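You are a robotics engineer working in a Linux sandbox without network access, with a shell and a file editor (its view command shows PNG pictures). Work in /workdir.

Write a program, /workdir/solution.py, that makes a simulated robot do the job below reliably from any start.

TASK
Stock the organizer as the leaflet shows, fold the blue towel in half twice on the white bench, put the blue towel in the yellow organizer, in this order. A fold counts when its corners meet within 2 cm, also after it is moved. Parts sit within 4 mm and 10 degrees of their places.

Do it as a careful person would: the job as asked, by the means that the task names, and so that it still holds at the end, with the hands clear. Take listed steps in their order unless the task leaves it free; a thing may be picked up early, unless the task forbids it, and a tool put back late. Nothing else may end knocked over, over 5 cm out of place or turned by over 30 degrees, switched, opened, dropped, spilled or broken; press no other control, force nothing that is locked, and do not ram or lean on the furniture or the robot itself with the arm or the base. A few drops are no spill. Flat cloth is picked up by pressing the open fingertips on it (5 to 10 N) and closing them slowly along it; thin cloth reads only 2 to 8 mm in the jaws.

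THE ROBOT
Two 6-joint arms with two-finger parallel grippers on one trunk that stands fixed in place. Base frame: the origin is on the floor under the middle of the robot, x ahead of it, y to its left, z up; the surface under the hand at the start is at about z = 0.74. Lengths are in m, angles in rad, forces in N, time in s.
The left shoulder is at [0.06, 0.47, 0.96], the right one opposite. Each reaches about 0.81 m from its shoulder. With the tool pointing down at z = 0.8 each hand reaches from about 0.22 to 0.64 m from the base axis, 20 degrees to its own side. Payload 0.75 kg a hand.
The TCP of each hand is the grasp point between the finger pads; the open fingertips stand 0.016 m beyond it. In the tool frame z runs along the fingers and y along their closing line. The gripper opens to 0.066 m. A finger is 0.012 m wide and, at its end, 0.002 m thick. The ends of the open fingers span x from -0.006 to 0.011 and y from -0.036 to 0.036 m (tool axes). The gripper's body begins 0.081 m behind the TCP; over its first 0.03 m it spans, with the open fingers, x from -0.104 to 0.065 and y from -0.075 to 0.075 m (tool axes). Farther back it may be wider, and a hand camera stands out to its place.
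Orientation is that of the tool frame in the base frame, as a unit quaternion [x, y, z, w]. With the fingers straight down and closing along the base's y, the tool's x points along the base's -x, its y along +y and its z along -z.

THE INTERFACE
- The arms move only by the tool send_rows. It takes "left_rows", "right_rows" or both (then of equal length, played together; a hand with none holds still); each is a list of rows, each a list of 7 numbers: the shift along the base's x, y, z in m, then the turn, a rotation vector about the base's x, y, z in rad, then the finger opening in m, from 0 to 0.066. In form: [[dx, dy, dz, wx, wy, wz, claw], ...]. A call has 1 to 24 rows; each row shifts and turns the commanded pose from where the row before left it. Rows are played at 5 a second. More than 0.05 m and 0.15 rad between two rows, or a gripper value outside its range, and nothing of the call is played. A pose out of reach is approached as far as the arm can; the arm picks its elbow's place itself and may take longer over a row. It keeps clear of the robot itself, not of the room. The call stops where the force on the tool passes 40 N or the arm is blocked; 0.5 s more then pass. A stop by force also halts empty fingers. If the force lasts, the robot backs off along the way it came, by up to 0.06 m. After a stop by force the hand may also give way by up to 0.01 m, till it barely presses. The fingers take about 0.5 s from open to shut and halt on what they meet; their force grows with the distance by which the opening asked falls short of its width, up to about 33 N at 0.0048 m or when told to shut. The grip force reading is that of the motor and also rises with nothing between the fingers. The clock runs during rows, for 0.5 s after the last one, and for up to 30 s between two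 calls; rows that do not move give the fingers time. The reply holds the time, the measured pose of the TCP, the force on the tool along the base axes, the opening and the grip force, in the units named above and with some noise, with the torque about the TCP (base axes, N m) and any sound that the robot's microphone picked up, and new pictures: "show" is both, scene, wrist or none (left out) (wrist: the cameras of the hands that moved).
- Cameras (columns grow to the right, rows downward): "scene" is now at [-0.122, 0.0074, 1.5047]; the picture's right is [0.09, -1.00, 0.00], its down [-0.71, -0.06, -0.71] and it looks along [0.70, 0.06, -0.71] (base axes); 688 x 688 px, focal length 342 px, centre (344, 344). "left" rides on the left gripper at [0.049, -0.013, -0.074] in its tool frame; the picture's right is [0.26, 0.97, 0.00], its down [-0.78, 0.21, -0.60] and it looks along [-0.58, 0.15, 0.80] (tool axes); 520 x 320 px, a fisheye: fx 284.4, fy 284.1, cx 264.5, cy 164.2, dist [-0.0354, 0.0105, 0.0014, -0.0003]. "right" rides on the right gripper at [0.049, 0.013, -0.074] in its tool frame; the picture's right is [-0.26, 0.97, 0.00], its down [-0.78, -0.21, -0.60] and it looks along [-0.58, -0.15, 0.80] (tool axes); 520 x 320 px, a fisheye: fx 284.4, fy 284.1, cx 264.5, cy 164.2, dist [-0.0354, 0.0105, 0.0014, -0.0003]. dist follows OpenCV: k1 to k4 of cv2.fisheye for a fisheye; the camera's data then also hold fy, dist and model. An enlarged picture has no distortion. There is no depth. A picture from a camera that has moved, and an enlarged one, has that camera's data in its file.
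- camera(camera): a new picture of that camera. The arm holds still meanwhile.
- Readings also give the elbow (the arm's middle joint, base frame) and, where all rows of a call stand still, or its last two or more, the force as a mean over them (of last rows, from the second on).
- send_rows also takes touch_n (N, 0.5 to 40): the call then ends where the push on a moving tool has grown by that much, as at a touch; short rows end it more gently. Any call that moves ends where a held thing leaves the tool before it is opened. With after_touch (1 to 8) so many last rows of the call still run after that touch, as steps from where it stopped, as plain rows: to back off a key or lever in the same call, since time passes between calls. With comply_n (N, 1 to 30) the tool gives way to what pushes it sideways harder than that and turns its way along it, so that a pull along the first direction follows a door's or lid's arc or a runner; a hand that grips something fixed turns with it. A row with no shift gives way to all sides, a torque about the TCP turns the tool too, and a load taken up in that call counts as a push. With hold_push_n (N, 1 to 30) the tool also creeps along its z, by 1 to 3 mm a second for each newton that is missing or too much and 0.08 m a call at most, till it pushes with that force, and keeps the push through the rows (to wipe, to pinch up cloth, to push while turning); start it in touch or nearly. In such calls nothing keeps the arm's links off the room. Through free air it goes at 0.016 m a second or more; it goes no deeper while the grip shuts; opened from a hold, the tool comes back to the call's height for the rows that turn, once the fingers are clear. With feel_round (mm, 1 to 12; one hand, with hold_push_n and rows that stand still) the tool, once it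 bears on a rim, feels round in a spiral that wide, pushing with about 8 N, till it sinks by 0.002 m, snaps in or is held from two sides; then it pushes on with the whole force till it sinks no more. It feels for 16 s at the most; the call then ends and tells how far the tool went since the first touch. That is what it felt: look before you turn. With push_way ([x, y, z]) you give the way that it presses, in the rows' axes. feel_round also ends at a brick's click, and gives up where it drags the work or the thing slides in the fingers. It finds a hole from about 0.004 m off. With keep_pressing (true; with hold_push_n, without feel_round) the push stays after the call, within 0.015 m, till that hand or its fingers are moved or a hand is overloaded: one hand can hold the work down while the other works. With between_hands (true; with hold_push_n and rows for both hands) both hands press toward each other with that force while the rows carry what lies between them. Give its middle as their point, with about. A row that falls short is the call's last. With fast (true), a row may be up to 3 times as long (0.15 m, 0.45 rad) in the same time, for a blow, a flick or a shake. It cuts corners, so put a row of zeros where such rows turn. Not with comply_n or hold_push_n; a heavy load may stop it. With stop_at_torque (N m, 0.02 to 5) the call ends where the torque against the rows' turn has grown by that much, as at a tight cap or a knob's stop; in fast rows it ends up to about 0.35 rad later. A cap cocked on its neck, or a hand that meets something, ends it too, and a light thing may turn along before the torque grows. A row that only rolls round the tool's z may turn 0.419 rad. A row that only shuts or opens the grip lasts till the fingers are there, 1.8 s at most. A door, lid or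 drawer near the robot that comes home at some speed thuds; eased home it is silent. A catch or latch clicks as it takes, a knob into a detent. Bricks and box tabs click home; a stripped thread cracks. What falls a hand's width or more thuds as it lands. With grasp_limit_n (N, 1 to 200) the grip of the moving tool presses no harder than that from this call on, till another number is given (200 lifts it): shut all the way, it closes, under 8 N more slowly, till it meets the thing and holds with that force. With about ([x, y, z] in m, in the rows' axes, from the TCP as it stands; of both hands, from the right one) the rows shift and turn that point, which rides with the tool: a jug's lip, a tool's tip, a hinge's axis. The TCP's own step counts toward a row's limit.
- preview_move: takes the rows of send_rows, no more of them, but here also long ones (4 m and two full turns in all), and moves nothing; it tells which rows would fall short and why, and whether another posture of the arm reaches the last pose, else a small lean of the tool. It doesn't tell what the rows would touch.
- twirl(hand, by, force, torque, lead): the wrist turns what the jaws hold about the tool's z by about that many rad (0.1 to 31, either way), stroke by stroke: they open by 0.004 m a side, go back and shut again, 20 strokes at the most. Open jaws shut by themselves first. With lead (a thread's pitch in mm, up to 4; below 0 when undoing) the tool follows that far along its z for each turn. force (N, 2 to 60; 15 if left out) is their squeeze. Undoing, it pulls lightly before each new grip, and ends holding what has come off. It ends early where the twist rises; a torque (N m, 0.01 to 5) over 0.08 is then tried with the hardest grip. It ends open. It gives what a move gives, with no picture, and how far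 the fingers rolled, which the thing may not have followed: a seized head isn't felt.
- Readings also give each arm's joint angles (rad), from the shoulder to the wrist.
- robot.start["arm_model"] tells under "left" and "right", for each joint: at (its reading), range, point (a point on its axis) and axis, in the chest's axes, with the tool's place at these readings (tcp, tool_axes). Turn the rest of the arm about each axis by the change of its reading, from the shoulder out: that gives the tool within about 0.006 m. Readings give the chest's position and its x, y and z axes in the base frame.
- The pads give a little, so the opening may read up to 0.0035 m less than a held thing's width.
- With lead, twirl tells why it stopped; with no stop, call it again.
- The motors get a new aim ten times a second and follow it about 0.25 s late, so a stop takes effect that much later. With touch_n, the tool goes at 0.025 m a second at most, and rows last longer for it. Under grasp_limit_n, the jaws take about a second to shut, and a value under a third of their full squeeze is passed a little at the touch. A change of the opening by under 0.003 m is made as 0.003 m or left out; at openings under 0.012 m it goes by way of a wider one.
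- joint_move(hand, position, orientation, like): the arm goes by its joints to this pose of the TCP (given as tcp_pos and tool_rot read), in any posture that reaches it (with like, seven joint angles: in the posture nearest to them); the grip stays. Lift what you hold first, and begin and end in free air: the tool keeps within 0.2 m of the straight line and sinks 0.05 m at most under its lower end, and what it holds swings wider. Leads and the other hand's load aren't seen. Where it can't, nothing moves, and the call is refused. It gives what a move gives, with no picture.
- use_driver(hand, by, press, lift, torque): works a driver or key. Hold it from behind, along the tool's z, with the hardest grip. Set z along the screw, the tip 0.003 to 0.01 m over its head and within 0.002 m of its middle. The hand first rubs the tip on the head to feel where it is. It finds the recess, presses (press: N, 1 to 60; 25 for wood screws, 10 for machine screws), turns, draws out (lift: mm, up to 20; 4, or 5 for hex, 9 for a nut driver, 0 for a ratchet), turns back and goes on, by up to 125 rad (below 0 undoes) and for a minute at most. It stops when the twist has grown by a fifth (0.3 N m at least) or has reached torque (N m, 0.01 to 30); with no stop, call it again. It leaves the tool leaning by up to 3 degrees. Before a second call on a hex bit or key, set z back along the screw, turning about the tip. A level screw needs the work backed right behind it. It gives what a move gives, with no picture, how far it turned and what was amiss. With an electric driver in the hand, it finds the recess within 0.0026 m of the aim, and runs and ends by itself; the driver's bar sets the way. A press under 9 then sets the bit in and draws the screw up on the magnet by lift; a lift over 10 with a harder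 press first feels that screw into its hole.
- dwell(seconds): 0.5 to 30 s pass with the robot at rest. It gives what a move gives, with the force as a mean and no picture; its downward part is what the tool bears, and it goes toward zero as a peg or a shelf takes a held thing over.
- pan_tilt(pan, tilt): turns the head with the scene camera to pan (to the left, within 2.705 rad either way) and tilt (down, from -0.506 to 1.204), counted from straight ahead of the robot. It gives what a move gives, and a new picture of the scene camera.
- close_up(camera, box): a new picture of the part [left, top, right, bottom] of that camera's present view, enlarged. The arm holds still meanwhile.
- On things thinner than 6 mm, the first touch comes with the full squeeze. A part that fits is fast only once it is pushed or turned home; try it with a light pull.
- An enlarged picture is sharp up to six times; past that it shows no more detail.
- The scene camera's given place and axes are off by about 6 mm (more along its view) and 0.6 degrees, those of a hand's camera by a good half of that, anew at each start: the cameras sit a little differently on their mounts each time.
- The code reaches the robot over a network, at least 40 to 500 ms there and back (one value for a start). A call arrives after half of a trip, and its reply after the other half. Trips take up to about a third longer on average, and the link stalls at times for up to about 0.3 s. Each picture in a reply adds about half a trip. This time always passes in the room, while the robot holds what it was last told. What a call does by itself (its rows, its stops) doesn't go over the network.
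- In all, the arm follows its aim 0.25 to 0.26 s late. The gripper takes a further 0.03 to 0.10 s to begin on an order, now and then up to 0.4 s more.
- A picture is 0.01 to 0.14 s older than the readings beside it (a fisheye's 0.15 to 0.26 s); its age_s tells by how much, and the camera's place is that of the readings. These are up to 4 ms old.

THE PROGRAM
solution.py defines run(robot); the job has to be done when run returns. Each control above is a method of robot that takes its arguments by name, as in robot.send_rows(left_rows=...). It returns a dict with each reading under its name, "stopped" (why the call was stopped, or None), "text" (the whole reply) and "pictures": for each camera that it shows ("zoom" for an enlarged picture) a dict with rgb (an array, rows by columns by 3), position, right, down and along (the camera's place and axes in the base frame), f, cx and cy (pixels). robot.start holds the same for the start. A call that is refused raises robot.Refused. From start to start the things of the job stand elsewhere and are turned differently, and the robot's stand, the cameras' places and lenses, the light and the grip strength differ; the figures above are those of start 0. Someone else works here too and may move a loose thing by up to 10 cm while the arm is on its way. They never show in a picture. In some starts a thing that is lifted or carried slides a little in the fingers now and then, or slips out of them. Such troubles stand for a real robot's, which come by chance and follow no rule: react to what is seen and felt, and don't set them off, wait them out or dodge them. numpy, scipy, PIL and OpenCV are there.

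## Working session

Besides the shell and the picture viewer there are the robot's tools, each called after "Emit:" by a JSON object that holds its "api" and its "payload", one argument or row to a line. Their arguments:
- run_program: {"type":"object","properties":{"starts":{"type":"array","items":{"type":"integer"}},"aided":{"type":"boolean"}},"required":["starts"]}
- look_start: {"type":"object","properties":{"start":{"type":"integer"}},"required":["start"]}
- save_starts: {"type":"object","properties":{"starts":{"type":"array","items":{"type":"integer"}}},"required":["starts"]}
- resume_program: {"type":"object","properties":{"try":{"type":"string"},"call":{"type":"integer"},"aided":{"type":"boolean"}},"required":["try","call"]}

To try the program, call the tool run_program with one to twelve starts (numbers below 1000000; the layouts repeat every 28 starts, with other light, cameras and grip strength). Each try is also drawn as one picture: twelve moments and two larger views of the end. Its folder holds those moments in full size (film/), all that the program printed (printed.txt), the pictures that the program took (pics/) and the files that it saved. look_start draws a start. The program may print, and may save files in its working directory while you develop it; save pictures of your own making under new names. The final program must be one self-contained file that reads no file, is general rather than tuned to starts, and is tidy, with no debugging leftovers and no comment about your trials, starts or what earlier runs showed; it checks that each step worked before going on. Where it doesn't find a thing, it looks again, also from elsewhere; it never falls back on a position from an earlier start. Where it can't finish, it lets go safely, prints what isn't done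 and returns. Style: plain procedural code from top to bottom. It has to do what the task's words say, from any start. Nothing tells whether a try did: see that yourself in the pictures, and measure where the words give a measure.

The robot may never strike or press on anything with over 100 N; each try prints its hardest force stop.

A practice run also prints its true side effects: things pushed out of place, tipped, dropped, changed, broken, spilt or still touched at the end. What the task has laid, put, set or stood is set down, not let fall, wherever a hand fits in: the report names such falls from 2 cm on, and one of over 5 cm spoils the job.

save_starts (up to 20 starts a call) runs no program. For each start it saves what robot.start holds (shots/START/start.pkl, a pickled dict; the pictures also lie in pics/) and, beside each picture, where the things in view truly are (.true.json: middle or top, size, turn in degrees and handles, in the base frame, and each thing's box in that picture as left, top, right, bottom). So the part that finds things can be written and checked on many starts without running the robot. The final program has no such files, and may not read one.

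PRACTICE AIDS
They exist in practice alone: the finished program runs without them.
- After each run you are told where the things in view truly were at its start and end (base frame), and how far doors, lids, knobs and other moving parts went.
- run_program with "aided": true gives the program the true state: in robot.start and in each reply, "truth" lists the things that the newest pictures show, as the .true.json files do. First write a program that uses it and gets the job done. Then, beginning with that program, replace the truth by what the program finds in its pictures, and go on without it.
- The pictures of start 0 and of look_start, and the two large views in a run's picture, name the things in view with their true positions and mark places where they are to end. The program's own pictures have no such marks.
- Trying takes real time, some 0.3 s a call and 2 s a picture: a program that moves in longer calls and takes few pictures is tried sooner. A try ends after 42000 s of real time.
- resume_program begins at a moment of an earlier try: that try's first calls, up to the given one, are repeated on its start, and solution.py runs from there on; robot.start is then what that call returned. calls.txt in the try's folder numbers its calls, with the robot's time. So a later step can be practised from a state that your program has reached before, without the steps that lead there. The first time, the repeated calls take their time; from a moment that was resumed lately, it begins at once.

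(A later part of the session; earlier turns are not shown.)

```bash
cd /workdir; ls runs | tail -20; for s in 5 10 11 12 14 15 16 17 20 22 24 25; do echo "== $s"; grep -E " TOP |FOLD|IN |GIVEUP" runs/117_start$s/log.txt | awk '{ if ($2=="TOP") printf "%s:%s%s ", $3,$4,($5 ~ /^0\./ ? $5 : ""); else if ($2=="FOLD1") printf "[F1 %s] ", $NF; else if ($2=="FOLD2") printf "[F2 %s %s] ", $3, $NF; else printf "[%s %s %s %s] ", $2,$3,$4,$5 } END {print ""}'; done
```

```text
116_start2
116_start20
116_start21
116_start23
116_start24
116_start25
116_start5
116_start7
117_start10
117_start11
117_start12
117_start14
117_start15
117_start16
117_start17
117_start20
117_start22
117_start24
117_start25
117_start5
== 5
0:drag0.00 1:drag0.07 2:drag0.00 3:pair0.66 4:fold0.97 5:F10.52 [F1 True] 6:turned0.52 7:F20.29 [F2 MAX False] 8:pull0.00 9:shake0.00 10:drag0.07 11:pull0.13 12:pair0.27 13:drag0.11 14:pair0.30 15:drag0.12 16:pair0.61 17:pair0.61 18:shake0.03 19:drag0.00 20:pair0.22 21:pair0.40 22:drag0.05 [GIVEUP time limit ] 
== 10
0:drag0.00 1:pair0.49 2:fold 3:F10.52 [F1 True] 4:turned0.5 5:turned0.49 6:pair0.48 7:drag0.05 8:pull0.03 9:pair0.44 10:fold0.99 11:F10.51 [F1 True] 12:turned0.51 13:F20.27 [F2 MAX False] 14:shake0.00 15:drag0.00 16:pull0.06 17:drag0.16 18:drag0.00 19:pair0.16 20:fold0.96 21:F10.51 [F1 True] 22:turned0.51 23:turned0.51 24:pull0.00 25:pair0.54 26:pair0.88 [GIVEUP time limit ] 
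== 11
0:drag0.00 1:pair0.57 2:pair0.87 3:fold0.99 4:F10.52 [F1 True] 5:turned0.51 6:turned0.51 7:F20.26 [F2 MAX True] 8:staged0.27 9:T0.25 [IN True False MAX] 10:shake0.00 11:drag0.04 12:drag0.00 13:pull0.10 14:drag0.10 15:drag0.00 16:pair0.23 17:drag0.00 18:shake0.14 19:drag0.09 20:pull0.00 21:drag0.00 22:drag0.00 23:pair0.43 [GIVEUP time limit ] 
== 12
0:drag0.00 1:pair0.35 2:pair0.57 3:pair0.62 4:drag0.05 5:drag0.00 6:drag0.05 7:shake0.30 8:drag0.09 9:drag0.00 10:drag0.07 11:drag0.03 12:drag0.00 13:shake0.05 14:drag0.00 15:pair0.23 16:drag0.16 17:pull0.06 18:pair0.75 19:fold0.99 20:F10.51 [F1 False] 21:pair0.23 22:pair0.98 23:fold0.99 24:F10.51 [F1 True] 25:turned0.51 [GIVEUP time limit ] 
== 14
0:drag0.00 1:pair0.47 2:pair0.42 3:fold0.99 4:F10.52 [F1 False] 5:pair0.86 6:pair0.89 7:pair0.87 8:drag0.06 9:pair0.28 10:pair0.57 11:drag0.13 12:pair0.51 13:shake0.39 14:drag0.09 15:drag0.16 16:drag0.00 17:drag0.06 18:drag0.00 19:pair0.07 20:pair0.34 21:pair0.44 [GIVEUP time limit ] 
== 15
0:drag0.00 1:pair0.54 2:fold0.96 3:F10.5 [F1 True] 4:turned0.51 5:F20.27 [F2 MAX True] 6:staged0.26 7:T0.27 [IN True False MAX] 8:shake0.00 9:drag0.07 10:pair0.41 11:pair0.40 12:drag0.07 13:pair0.77 14:fold0.9 15:F10.51 [F1 True] 16:turned0.52 17:F20.26 [F2 MAX False] 18:shake0.01 19:drag0.00 20:pair0.36 21:fold0.99 22:F10.5 [F1 False] 23:pair0.79 [GIVEUP time limit ] 
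== 16
0:drag0.00 1:pair0.40 2:pair0.97 3:fold0.99 4:F10.52 [F1 True] 5:turned0.5 6:F20.33 [F2 MAX False] 7:pull0.00 8:shake0.00 9:drag0.06 10:drag0.19 11:drag0.00 12:pull0.21 13:pair0.15 14:pair0.78 15:fold 16:F10.51 [F1 True] 17:turned0.51 18:F20.28 [F2 MAX False] 19:shake0.00 20:drag0.00 21:drag0.05 22:drag0.00 23:pair0.33 24:drag0.28 25:drag0.18 26:drag0.00 [GIVEUP time limit ] 
== 17
0:drag0.00 1:drag0.13 2:drag0.00 3:drag0.00 4:drag0.00 5:pull0.28 6:pair0.52 7:fold0.91 8:F10.51 [F1 True] 9:turned0.52 10:F20.27 [F2 MAX True] 11:staged0.26 12:T0.26 [IN True True MAX] 13:shake0.00 14:drag0.02 15:drag0.00 16:pair0.18 17:pair0.64 18:fold0.98 19:F10.52 [F1 True] 20:turned0.51 21:F20.27 [F2 MAX True] 22:staged0.26 23:T0.26 [IN True True MAX] 
== 20
0:drag0.00 1:pair0.27 2:drag0.00 3:drag0.13 4:drag0.00 5:pair0.15 6:pair0.80 7:pair0.85 8:fold0.99 9:F10.49 [F1 True] 10:turned0.5 11:turned0.51 12:F20.26 [F2 MAX False] 13:shake0.00 14:drag0.00 15:pair0.26 16:pair0.45 17:pair0.94 18:fold0.97 19:F10.51 [F1 True] 20:turned0.51 21:turned0.51 22:turned0.51 23:F20.36 [F2 MAX False] 24:pull0.00 [GIVEUP time limit ] 
== 22
0:drag0.00 1:pair0.24 2:fold0.99 3:F10.53 [F1 True] 4:turned0.53 5:F20.28 [F2 MAX True] 6:staged0.28 7:T0.27 [IN True True MAX] 8:shake0.00 9:drag0.01 10:drag0.19 11:pair0.32 12:pair0.79 13:fold0.99 14:F10.52 [F1 True] 15:turned0.51 16:F20.26 [F2 MAX True] 17:staged0.27 18:T0.27 [IN True True MAX] 
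== 24
0:drag0.14 1:pair0.18 2:drag0.00 3:pull0.15 4:pair0.42 5:drag0.03 6:drag0.07 7:shake0.00 8:drag0.04 9:drag0.00 10:drag0.10 11:drag0.00 12:pair0.23 13:pair0.27 14:pair0.37 15:shake0.33 16:drag0.00 17:pair0.21 18:drag0.13 19:drag0.00 20:pair0.25 [GIVEUP time limit ] 
== 25
0:drag0.00 1:pair0.31 2:fold0.95 3:F10.5 [F1 True] 4:turned0.52 5:F20.26 [F2 MAX True] 6:staged0.26 7:T0.26 [IN True True MAX] 8:shake0.00 9:drag0.00 10:drag0.00 11:pair0.54 12:fold0.99 13:F10.52 [F1 True] 14:turned0.52 15:turned0.5 16:pull0.00 17:pair0.29 18:fold 19:F10.51 [F1 True] 20:turned0.5 21:F20.27 [F2 MAX True] 22:staged0.27 23:T0.26 [IN True True MAX] 
```

```bash
cd /workdir; for s in 5 10 11 15 16 17 20 22 25; do echo "== $s"; awk '/ first /{p=1} p&&/(seed|undone|gathered|middle|span|FOLD2|shut|first|^[0-9]+ +\[|TURNED|STOP)/{print substr($0,1,210)} /FOLD2/{p=0} /LOOK/{p=0}' runs/117_start$s/log.txt; done | head -230; cat dev/x_gath.py
```

```text
== 5
232   first low 333 top 329 near[0,3,2] far[-4,-3,2]
244     shut 5.6 ([2, -2, -1], 0.0042, 19)
247    seed [564, 160, 741, 542, 163, 741, 260, 166, 742, 247, 147, 749] [0.003, 0.0495] 1-0[-22,3,0] 3-2[-13,-19,7]
255     shut 2.0 ([-1, 5, 0], 0.0066, 24)
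255   gathered low 322 top 291 near[11,21,-8] far[-20,7,0]
255    middle 2 [-3, -20, 3] [-6, 21, 3] [0.26, 0.72] [108] [150] [0.003, 0.0048]
260     span [127] [113] 0.003
276 FOLD2 MAX 83 3-0[7,3,11] 3-1[-38,-55,1] 1-2[10,-17,2] False
== 10
182   first low 328 top 329 near[3,3,2] far[4,1,1]
194     shut 5.6 ([1, -3, 0], 0.0031, 20)
196    seed [556, 158, 743, 554, 156, 741, 267, 157, 741, 270, 159, 743] [0.0029, 0.0497] 0-1[2,2,2] 3-2[3,2,2]
200    undone [574, 147, 744, 571, 146, 741, 255, 153, 741, 258, 156, 743] [] 0-1[3,1,3] 3-2[3,3,2]
200   undone low 316 top 316 near[3,3,2] far[3,1,3]
210     shut 2.2 ([2, -1, 0], 0.0026, 17)
213    seed [559, 156, 744, 557, 154, 741, 271, 165, 741, 274, 167, 743] [0.0024, 0.0497] 0-1[2,2,3] 3-2[3,2,2]
216    undone [570, 150, 744, 567, 148, 741, 269, 165, 741, 271, 167, 743] [] 0-1[3,2,3] 3-2[2,2,2]
216   undone low 298 top 299 near[2,2,2] far[3,2,3]
224   TURNED 0-1[3,2,3] 3-2[2,2,2] False
462   first low 329 top 330 near[-3,6,4] far[-2,3,0]
475     shut 5.6 ([3, -3, 0], 0.0077, 22)
478    seed [559, 149, 741, 555, 151, 741, 270, 170, 750, 273, 163, 746] [0.0031, 0.0492] 1-0[-4,2,0] 2-3[-3,7,4]
486     shut 2.2 ([4, 4, 0], 0.0029, 22)
487   gathered low 293 top 293 near[-4,3,4] far[-4,2,0]
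487    middle 2 [-4, -20, 3] [0, 18, 3] [0.26, 0.72] [106] [144] [0.0031, 0.0026]
491     span [113] [107] 0.0031
501   STOP row 4 (left hand): the force on the tool passed its limit at 40 N (the  [24.4, -12.5, 0.4] [10.8, 8.7, -1.8]
507 FOLD2 MAX 30 1-0[11,3,1] 2-0[4,-14,0] 1-2[7,17,1] 0-3[-5,27,2] 1-3[6,30,3] 2-3[-1,13,2] False
760   first low 289 top 294 near[-3,-5,1] far[2,-2,0]
768     shut 2.4 ([1, -2, 0], 0.0029, 16)
770    seed [265, 181, 741, 509, 190, 745, 508, 191, 746, 271, 185, 741] [0.0029, 0.0497] 3-0[6,4,0] 2-1[-1,1,1]
776    undone [246, 169, 741, 529, 179, 746, 528, 180, 747, 251, 173, 741] [] 3-0[5,4,0] 2-1[-1,1,1]
776   undone low 277 top 283 near[-5,-4,0] far[1,-1,-1]
788     shut 5.6 ([-1, 0, 0], 0.0079, 22)
791    seed [264, 185, 741, 504, 197, 744, 506, 196, 745, 272, 188, 741] [0.0029, 0.0497] 3-0[8,3,0] 2-1[2,-1,1]
794    undone [247, 176, 741, 523, 191, 744, 525, 189, 745, 253, 178, 741] [] 3-0[6,2,0] 2-1[2,-2,1]
794   undone low 272 top 276 near[-6,-2,0] far[-2,2,-1]
802   TURNED 3-0[6,2,0] 2-1[2,-2,1] False
== 11
303   first low 323 top 324 near[-4,-2,7] far[-4,1,0]
315     shut 5.9 ([3, -3, 1], 0.0076, 20)
319    seed [319, 142, 749, 324, 143, 741, 605, 173, 741, 597, 174, 741] [0.0057, 0.0498] 0-1[-5,-1,8] 3-2[-8,1,0]
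332     shut 2.6 ([2, 2, 0], 0.0042, 21)
333   gathered low 288 top 285 near[-4,-2,7] far[-7,1,0]
333    middle 2 [0, -20, 5] [-5, 19, 3] [0.26, 0.7] [108] [146] [0.0034, 0.0042]
338     span [114] [109] 0.0034
358 FOLD2 MAX 14 0-1[5,9,10] 2-1[1,2,0] 3-1[8,6,0] 0-2[4,7,10] 3-2[7,4,0] 0-3[-3,3,10] True
== 15
261   first low 326 top 327 near[0,7,3] far[1,3,2]
278     shut 5.6 ([1, -1, -2], 0.0065, 20)
281    seed [282, 168, 751, 281, 161, 748, 569, 145, 741, 569, 148, 743] [0.0061, 0.0496] 0-1[1,7,3] 3-2[0,3,2]
289     shut 2.6 ([0, 4, -1], 0.0031, 22)
290   gathered low 290 top 286 near[4,8,0] far[-1,2,1]
290    middle 2 [-9, -20, 2] [-2, 22, 3] [0.26, 0.72] [100] [143] [0.0048, 0.0031]
294     span [101] [106] 0.0048
312 FOLD2 MAX 11 0-1[3,5,1] 0-2[2,3,9] 1-2[-1,-2,8] 0-3[2,3,11] 1-3[-1,-2,10] 2-3[0,0,2] True
686   first low 292 top 291 near[-3,1,1] far[-4,1,9]
696   STOP row 1 (left hand): the force on the tool passed its limit at 50 N (the  [2.1, -1.4, 1.7] [-4.5, -5.2, -0.3]
696     shut 1.9 ([2, -4, -2], 0.0034, 1)
697     shut 0.9 ([2, -4, -2], 0.0034, 1)
700    seed [273, 175, 741, 518, 186, 745, 516, 185, 755, 275, 177, 741] [0.0034, 0.0507] 3-0[2,2,0] 2-1[-2,-1,10]
712     shut 5.7 ([-1, 6, -1], 0.0075, 22)
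713   gathered low 249 top 246 near[1,2,0] far[-2,-1,7]
713    middle 2 [2, -25, 16] [2, 24, 2] [0.26, 0.6] [121] [169] [0.0034, 0.0065]
718     span [142] [132] 0.0034
734 FOLD2 MAX 43 0-1[-1,34,1] 2-1[14,35,0] 3-1[13,42,0] 0-2[-15,-1,1] 3-2[-1,7,0] 0-3[-14,-8,1] False
== 16
304   first low 328 top 324 near[3,3,2] far[-1,4,0]
314     shut 5.6 ([1, -4, 1], 0.0038, 20)
317    seed [272, 172, 742, 254, 157, 742, 567, 138, 741, 553, 147, 741] [0.0035, 0.0504] 1-0[-18,-15,0] 3-2[-14,9,0]
326     shut 2.5 ([0, 3, 0], 0.0063, 24)
327   gathered low 320 top 288 near[17,17,0] far[-15,10,0]
327    middle 2 [-5, -21, 5] [-3, 20, 3] [0.26, 0.72] [107] [148] [0.0032, 0.0032]
331     span [122] [111] 0.0028
348 FOLD2 MAX 162 0-3[-12,17,2] False
671   first low 293 top 296 near[-1,5,1] far[2,1,3]
684     shut 2.4 ([3, -1, 1], 0.0024, 20)
687    seed [271, 183, 742, 515, 176, 744, 519, 176, 741, 271, 178, 741] [0.0024, 0.0504] 1-2[-4,0,3] 0-3[0,5,1]
692    undone [251, 173, 742, 533, 171, 744, 528, 174, 741, 251, 168, 741] [] 1-2[5,-3,3] 0-3[0,5,1]
692   undone low 277 top 282 near[0,5,1] far[5,-3,3]
705     shut 5.6 ([-1, 1, 1], 0.0088, 19)
708    seed [268, 185, 742, 497, 199, 744, 494, 201, 741, 267, 181, 741] [0.0066, 0.0504] 1-2[3,-2,3] 0-3[1,4,1]
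717     shut 2.4 ([4, 1, 0], 0.0046, 23)
718   gathered low 234 top 238 near[0,3,1] far[4,-4,3]
718    middle 2 [-5, -15, 5] [5, 19, 3] [0.26, 0.6] [131] [164] [0.0032, 0.0042]
722     span [137] [127] 0.0032
739 FOLD2 MAX 40 2-0[9,7,0] 0-1[-3,2,2] 2-1[6,9,2] 3-1[-20,-22,0] 0-3[17,24,2] 2-3[26,31,2] False
== 17
393   first low 287 top 283 near[-3,4,3] far[-7,-5,13]
406     shut 5.7 ([3, -3, -1], 0.0072, 22)
410    seed [512, 179, 741, 272, 174, 741, 270, 179, 745, 504, 172, 754] [0.0035, 0.0502] 3-0[-8,-7,13] 2-1[-2,5,4]
421     shut 2.5 ([4, 2, -1], 0.0023, 23)
422   gathered low 247 top 240 near[-1,1,6] far[-8,-6,13]
422    middle 2 [-3, -20, 3] [4, 19, 2] [0.26, 0.6] [126] [165] [0.0035, 0.002]
426     span [131] [128] 0.0035
444 FOLD2 MAX 12 1-0[0,-6,2] 2-0[-1,-5,8] 3-0[8,-1,0] 2-1[-1,1,6] 1-3[-8,-5,2] 2-3[-9,-4,8] True
791   first low 296 top 289 near[1,3,0] far[-6,1,11]
801     shut 2.6 ([1, -3, -1], 0.0038, 20)
804    seed [272, 180, 741, 506, 191, 752, 514, 192, 741, 270, 178, 741] [0.0035, 0.0499] 3-0[-2,-2,0] 1-2[-8,-1,11]
817     shut 5.7 ([3, 2, -2], 0.0067, 25)
818   gathered low 254 top 244 near[2,2,1] far[-8,-1,11]
818    middle 2 [-4, -20, 3] [1, 18, 2] [0.26, 0.6] [129] [166] [0.0035, 0.0032]
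822     span [134] [129] 0.0032
840 FOLD2 MAX 16 0-1[-13,-2,3] 2-1[-15,-4,0] 3-1[-16,-4,1] 0-2[2,2,3] 3-2[-1,0,1] 0-3[3,2,2] True
== 20
461   first low 328 top 325 near[1,5,5] far[-2,0,6]
473     shut 5.6 ([1, -3, 0], 0.0064, 21)
476    seed [332, 141, 741, 334, 146, 746, 616, 169, 747, 618, 169, 741] [0.0035, 0.0498] 1-0[2,5,5] 2-3[-2,0,6]
485     shut 2.4 ([0, 1, 0], 0.0032, 22)
486   gathered low 290 top 286 near[2,5,5] far[-2,-1,6]
486    middle 2 [-3, -20, 3] [-6, 18, 3] [0.26, 0.72] [107] [145] [0.0035, 0.003]
490     span [114] [108] 0.0035
506 FOLD2 MAX 21 1-0[-2,2,5] 3-0[4,16,7] 3-1[6,14,2] 0-2[-5,-21,3] 1-2[-7,-19,8] 3-2[-1,-5,10] False
839   first low 326 top 322 near[5,1,10] far[1,-1,11]
851     shut 5.6 ([2, -3, 0], 0.0069, 19)
854    seed [614, 167, 749, 629, 156, 741, 317, 136, 741, 333, 144, 751] [0.0024, 0.0506] 0-1[-15,11,8] 3-2[16,8,10]
858    undone [619, 164, 751, 632, 154, 741, 309, 131, 741, 317, 132, 752] [] 0-1[-13,10,10] 3-2[8,1,11]
858   undone low 323 top 303 near[8,1,11] far[-13,10,10]
873     shut 5.6 ([-1, -2, 0], 0.0048, 19)
876    seed [612, 167, 748, 628, 156, 741, 314, 135, 741, 331, 142, 751] [0.0042, 0.0506] 0-1[-16,11,7] 3-2[17,7,10]
888     shut 5.6 ([3, 3, 0], 0.0072, 22)
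889   gathered low 319 top 287 near[16,7,10] far[-17,12,7]
889    middle 2 [-4, -19, 4] [-5, 20, 3] [0.26, 0.72] [108] [148] [0.0022, 0.0019]
893     span [110] [111] 0.0022
910 FOLD2 MAX 179 3-0[2,-7,10] 1-2[12,12,5] False
== 22
300   first low 296 top 292 near[8,7,2] far[4,2,3]
320     shut 6.0 ([3, -1, -1], 0.0067, 22)
326    seed [515, 180, 746, 278, 202, 742, 265, 198, 741, 513, 178, 744] [0.003, 0.0496] 1-2[13,4,1] 0-3[2,2,2]
340     shut 6.2 ([-1, 2, -1], 0.007, 23)
341   gathered low 253 top 242 near[12,2,1] far[1,-3,1]
341    middle 2 [-3, -16, 3] [-1, 17, 3] [0.26, 0.6] [126] [159] [0.003, 0.0021]
347     span [128] [122] 0.003
368 FOLD2 MAX 12 1-0[2,4,6] 2-0[-10,3,2] 3-0[-7,3,1] 1-2[12,1,4] 1-3[9,1,5] 2-3[-3,0,1] True
749   first low 294 top 294 near[2,4,1] far[2,4,1]
765     shut 6.0 ([2, -2, -1], 0.0067, 20)
769    seed [261, 182, 742, 509, 186, 742, 508, 182, 741, 260, 179, 741] [0.006, 0.0499] 1-2[1,4,1] 0-3[1,3,1]
785     shut 6.2 ([1, 2, -1], 0.0067, 22)
786   gathered low 256 top 258 near[0,2,1] far[2,3,1]
786    middle 2 [-3, -17, 3] [2, 18, 2] [0.26, 0.6] [131] [167] [0.006, 0.0054]
792     span [136] [130] 0.0048
813 FOLD2 MAX 7 0-1[-4,4,4] 2-1[-1,-2,1] 3-1[-3,1,3] 0-2[-3,6,3] 3-2[-2,3,2] 0-3[-1,3,1] True
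== 25
218   first low 289 top 290 near[6,5,5] far[7,1,1]
232     shut 5.8 ([2, -3, 1], 0.0034, 21)
235    seed [553, 171, 742, 314, 181, 742, 305, 178, 741, 553, 167, 741] [0.0029, 0.0503] 1-2[9,3,1] 0-3[0,4,1]
239    undone [570, 160, 742, 293, 171, 742, 286, 167, 741, 570, 156, 741] [] 1-2[7,4,1] 0-3[0,4,1]
239   undone low 284 top 277 near[7,4,1] far[0,4,1]
249     shut 2.1 ([0, -3, 1], 0.0034, 21)
252    seed [552, 172, 742, 318, 187, 742, 305, 184, 741, 548, 170, 741] [0.0033, 0.0503] 1-2[13,3,1] 0-3[4,2,1]
263     shut 2.3 ([0, 3, 0], 0.0042, 21)
264   gathered low 250 top 245 near[6,0,2] far[0,-3,2]
264    middle 2 [-4, -21, 5] [0, 20, 3] [0.26, 0.6] [125] [166] [0.0033, 0.0034]
269     span [132] [129] 0.0032
288 FOLD2 MAX 20 1-0[-4,19,2] 2-0[-8,18,0] 3-0[-7,-1,1] 1-2[4,1,2] 3-2[1,-19,1] 1-3[3,20,1] True
567   first low 289 top 289 near[3,3,0] far[3,2,7]
582     shut 5.9 ([-1, -4, 1], 0.0029, 19)
586    seed [293, 165, 741, 563, 156, 741, 548, 169, 746, 310, 172, 742] [0.0025, 0.0504] 3-0[17,7,1] 2-1[-15,13,5]
590    undone [282, 160, 741, 570, 153, 741, 556, 166, 747, 298, 169, 742] [] 3-0[16,9,1] 2-1[-14,13,6]
590   undone low 288 top 258 near[16,9,1] far[-14,13,6]
598     shut 2.4 ([-2, -2, 1], 0.0022, 23)
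602    seed [303, 174, 741, 566, 159, 741, 548, 172, 746, 314, 178, 741] [0.0022, 0.0504] 3-0[11,4,0] 2-1[-18,13,5]
605    undone [292, 170, 741, 570, 160, 741, 560, 170, 745, 304, 176, 742] [] 3-0[12,6,1] 2-1[-10,10,4]
605   undone low 278 top 256 near[12,6,1] far[-10,10,4]
614   TURNED 3-0[12,6,1] 2-1[-10,10,4] False
786   first low 288 top 289 near[-4,0,1] far[-3,-1,2]
799     shut 2.5 ([0, -2, 1], 0.0033, 20)
802    seed [308, 174, 742, 547, 160, 743, 557, 161, 741, 312, 171, 741] [0.0032, 0.0503] 1-2[-10,-1,2] 0-3[-4,3,1]
814     shut 2.1 ([5, 5, 0], 0.0065, 22)
815   gathered low 252 top 248 near[-5,1,1] far[-9,0,2]
815    middle 2 [-3, -19, 4] [5, 22, 3] [0.26, 0.6] [124] [165] [0.0032, 0.0036]
819     span [137] [128] 0.0032
838 FOLD2 MAX 18 0-1[-11,-2,4] 3-1[-10,-6,1] 0-2[7,0,6] 1-2[18,2,2] 3-2[8,-4,3] 0-3[-1,4,3] True
def gathers(fresh=False):
    if fresh: ORDER.clear()
    T = tc(); near = sorted(np.argsort(T[:, 0])[:2], key=lambda k: T[k, 2]) if not ORDER else ORDER[0]
    if not ORDER:
        far = [k for k in range(4) if k not in near]; ORDER.extend([near, [[k for k in far if (k - n) % 2][0] for n in near]])
    return 'low %d top %d' % tuple(1e3 * norm(T[a] - T[b]) for a, b in zip(*ORDER)) + ' near%s far%s' % tuple(str(mm(T[o[1]] - T[o[0]])).replace(' ', '') for o in ORDER)
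ORDER = []
```

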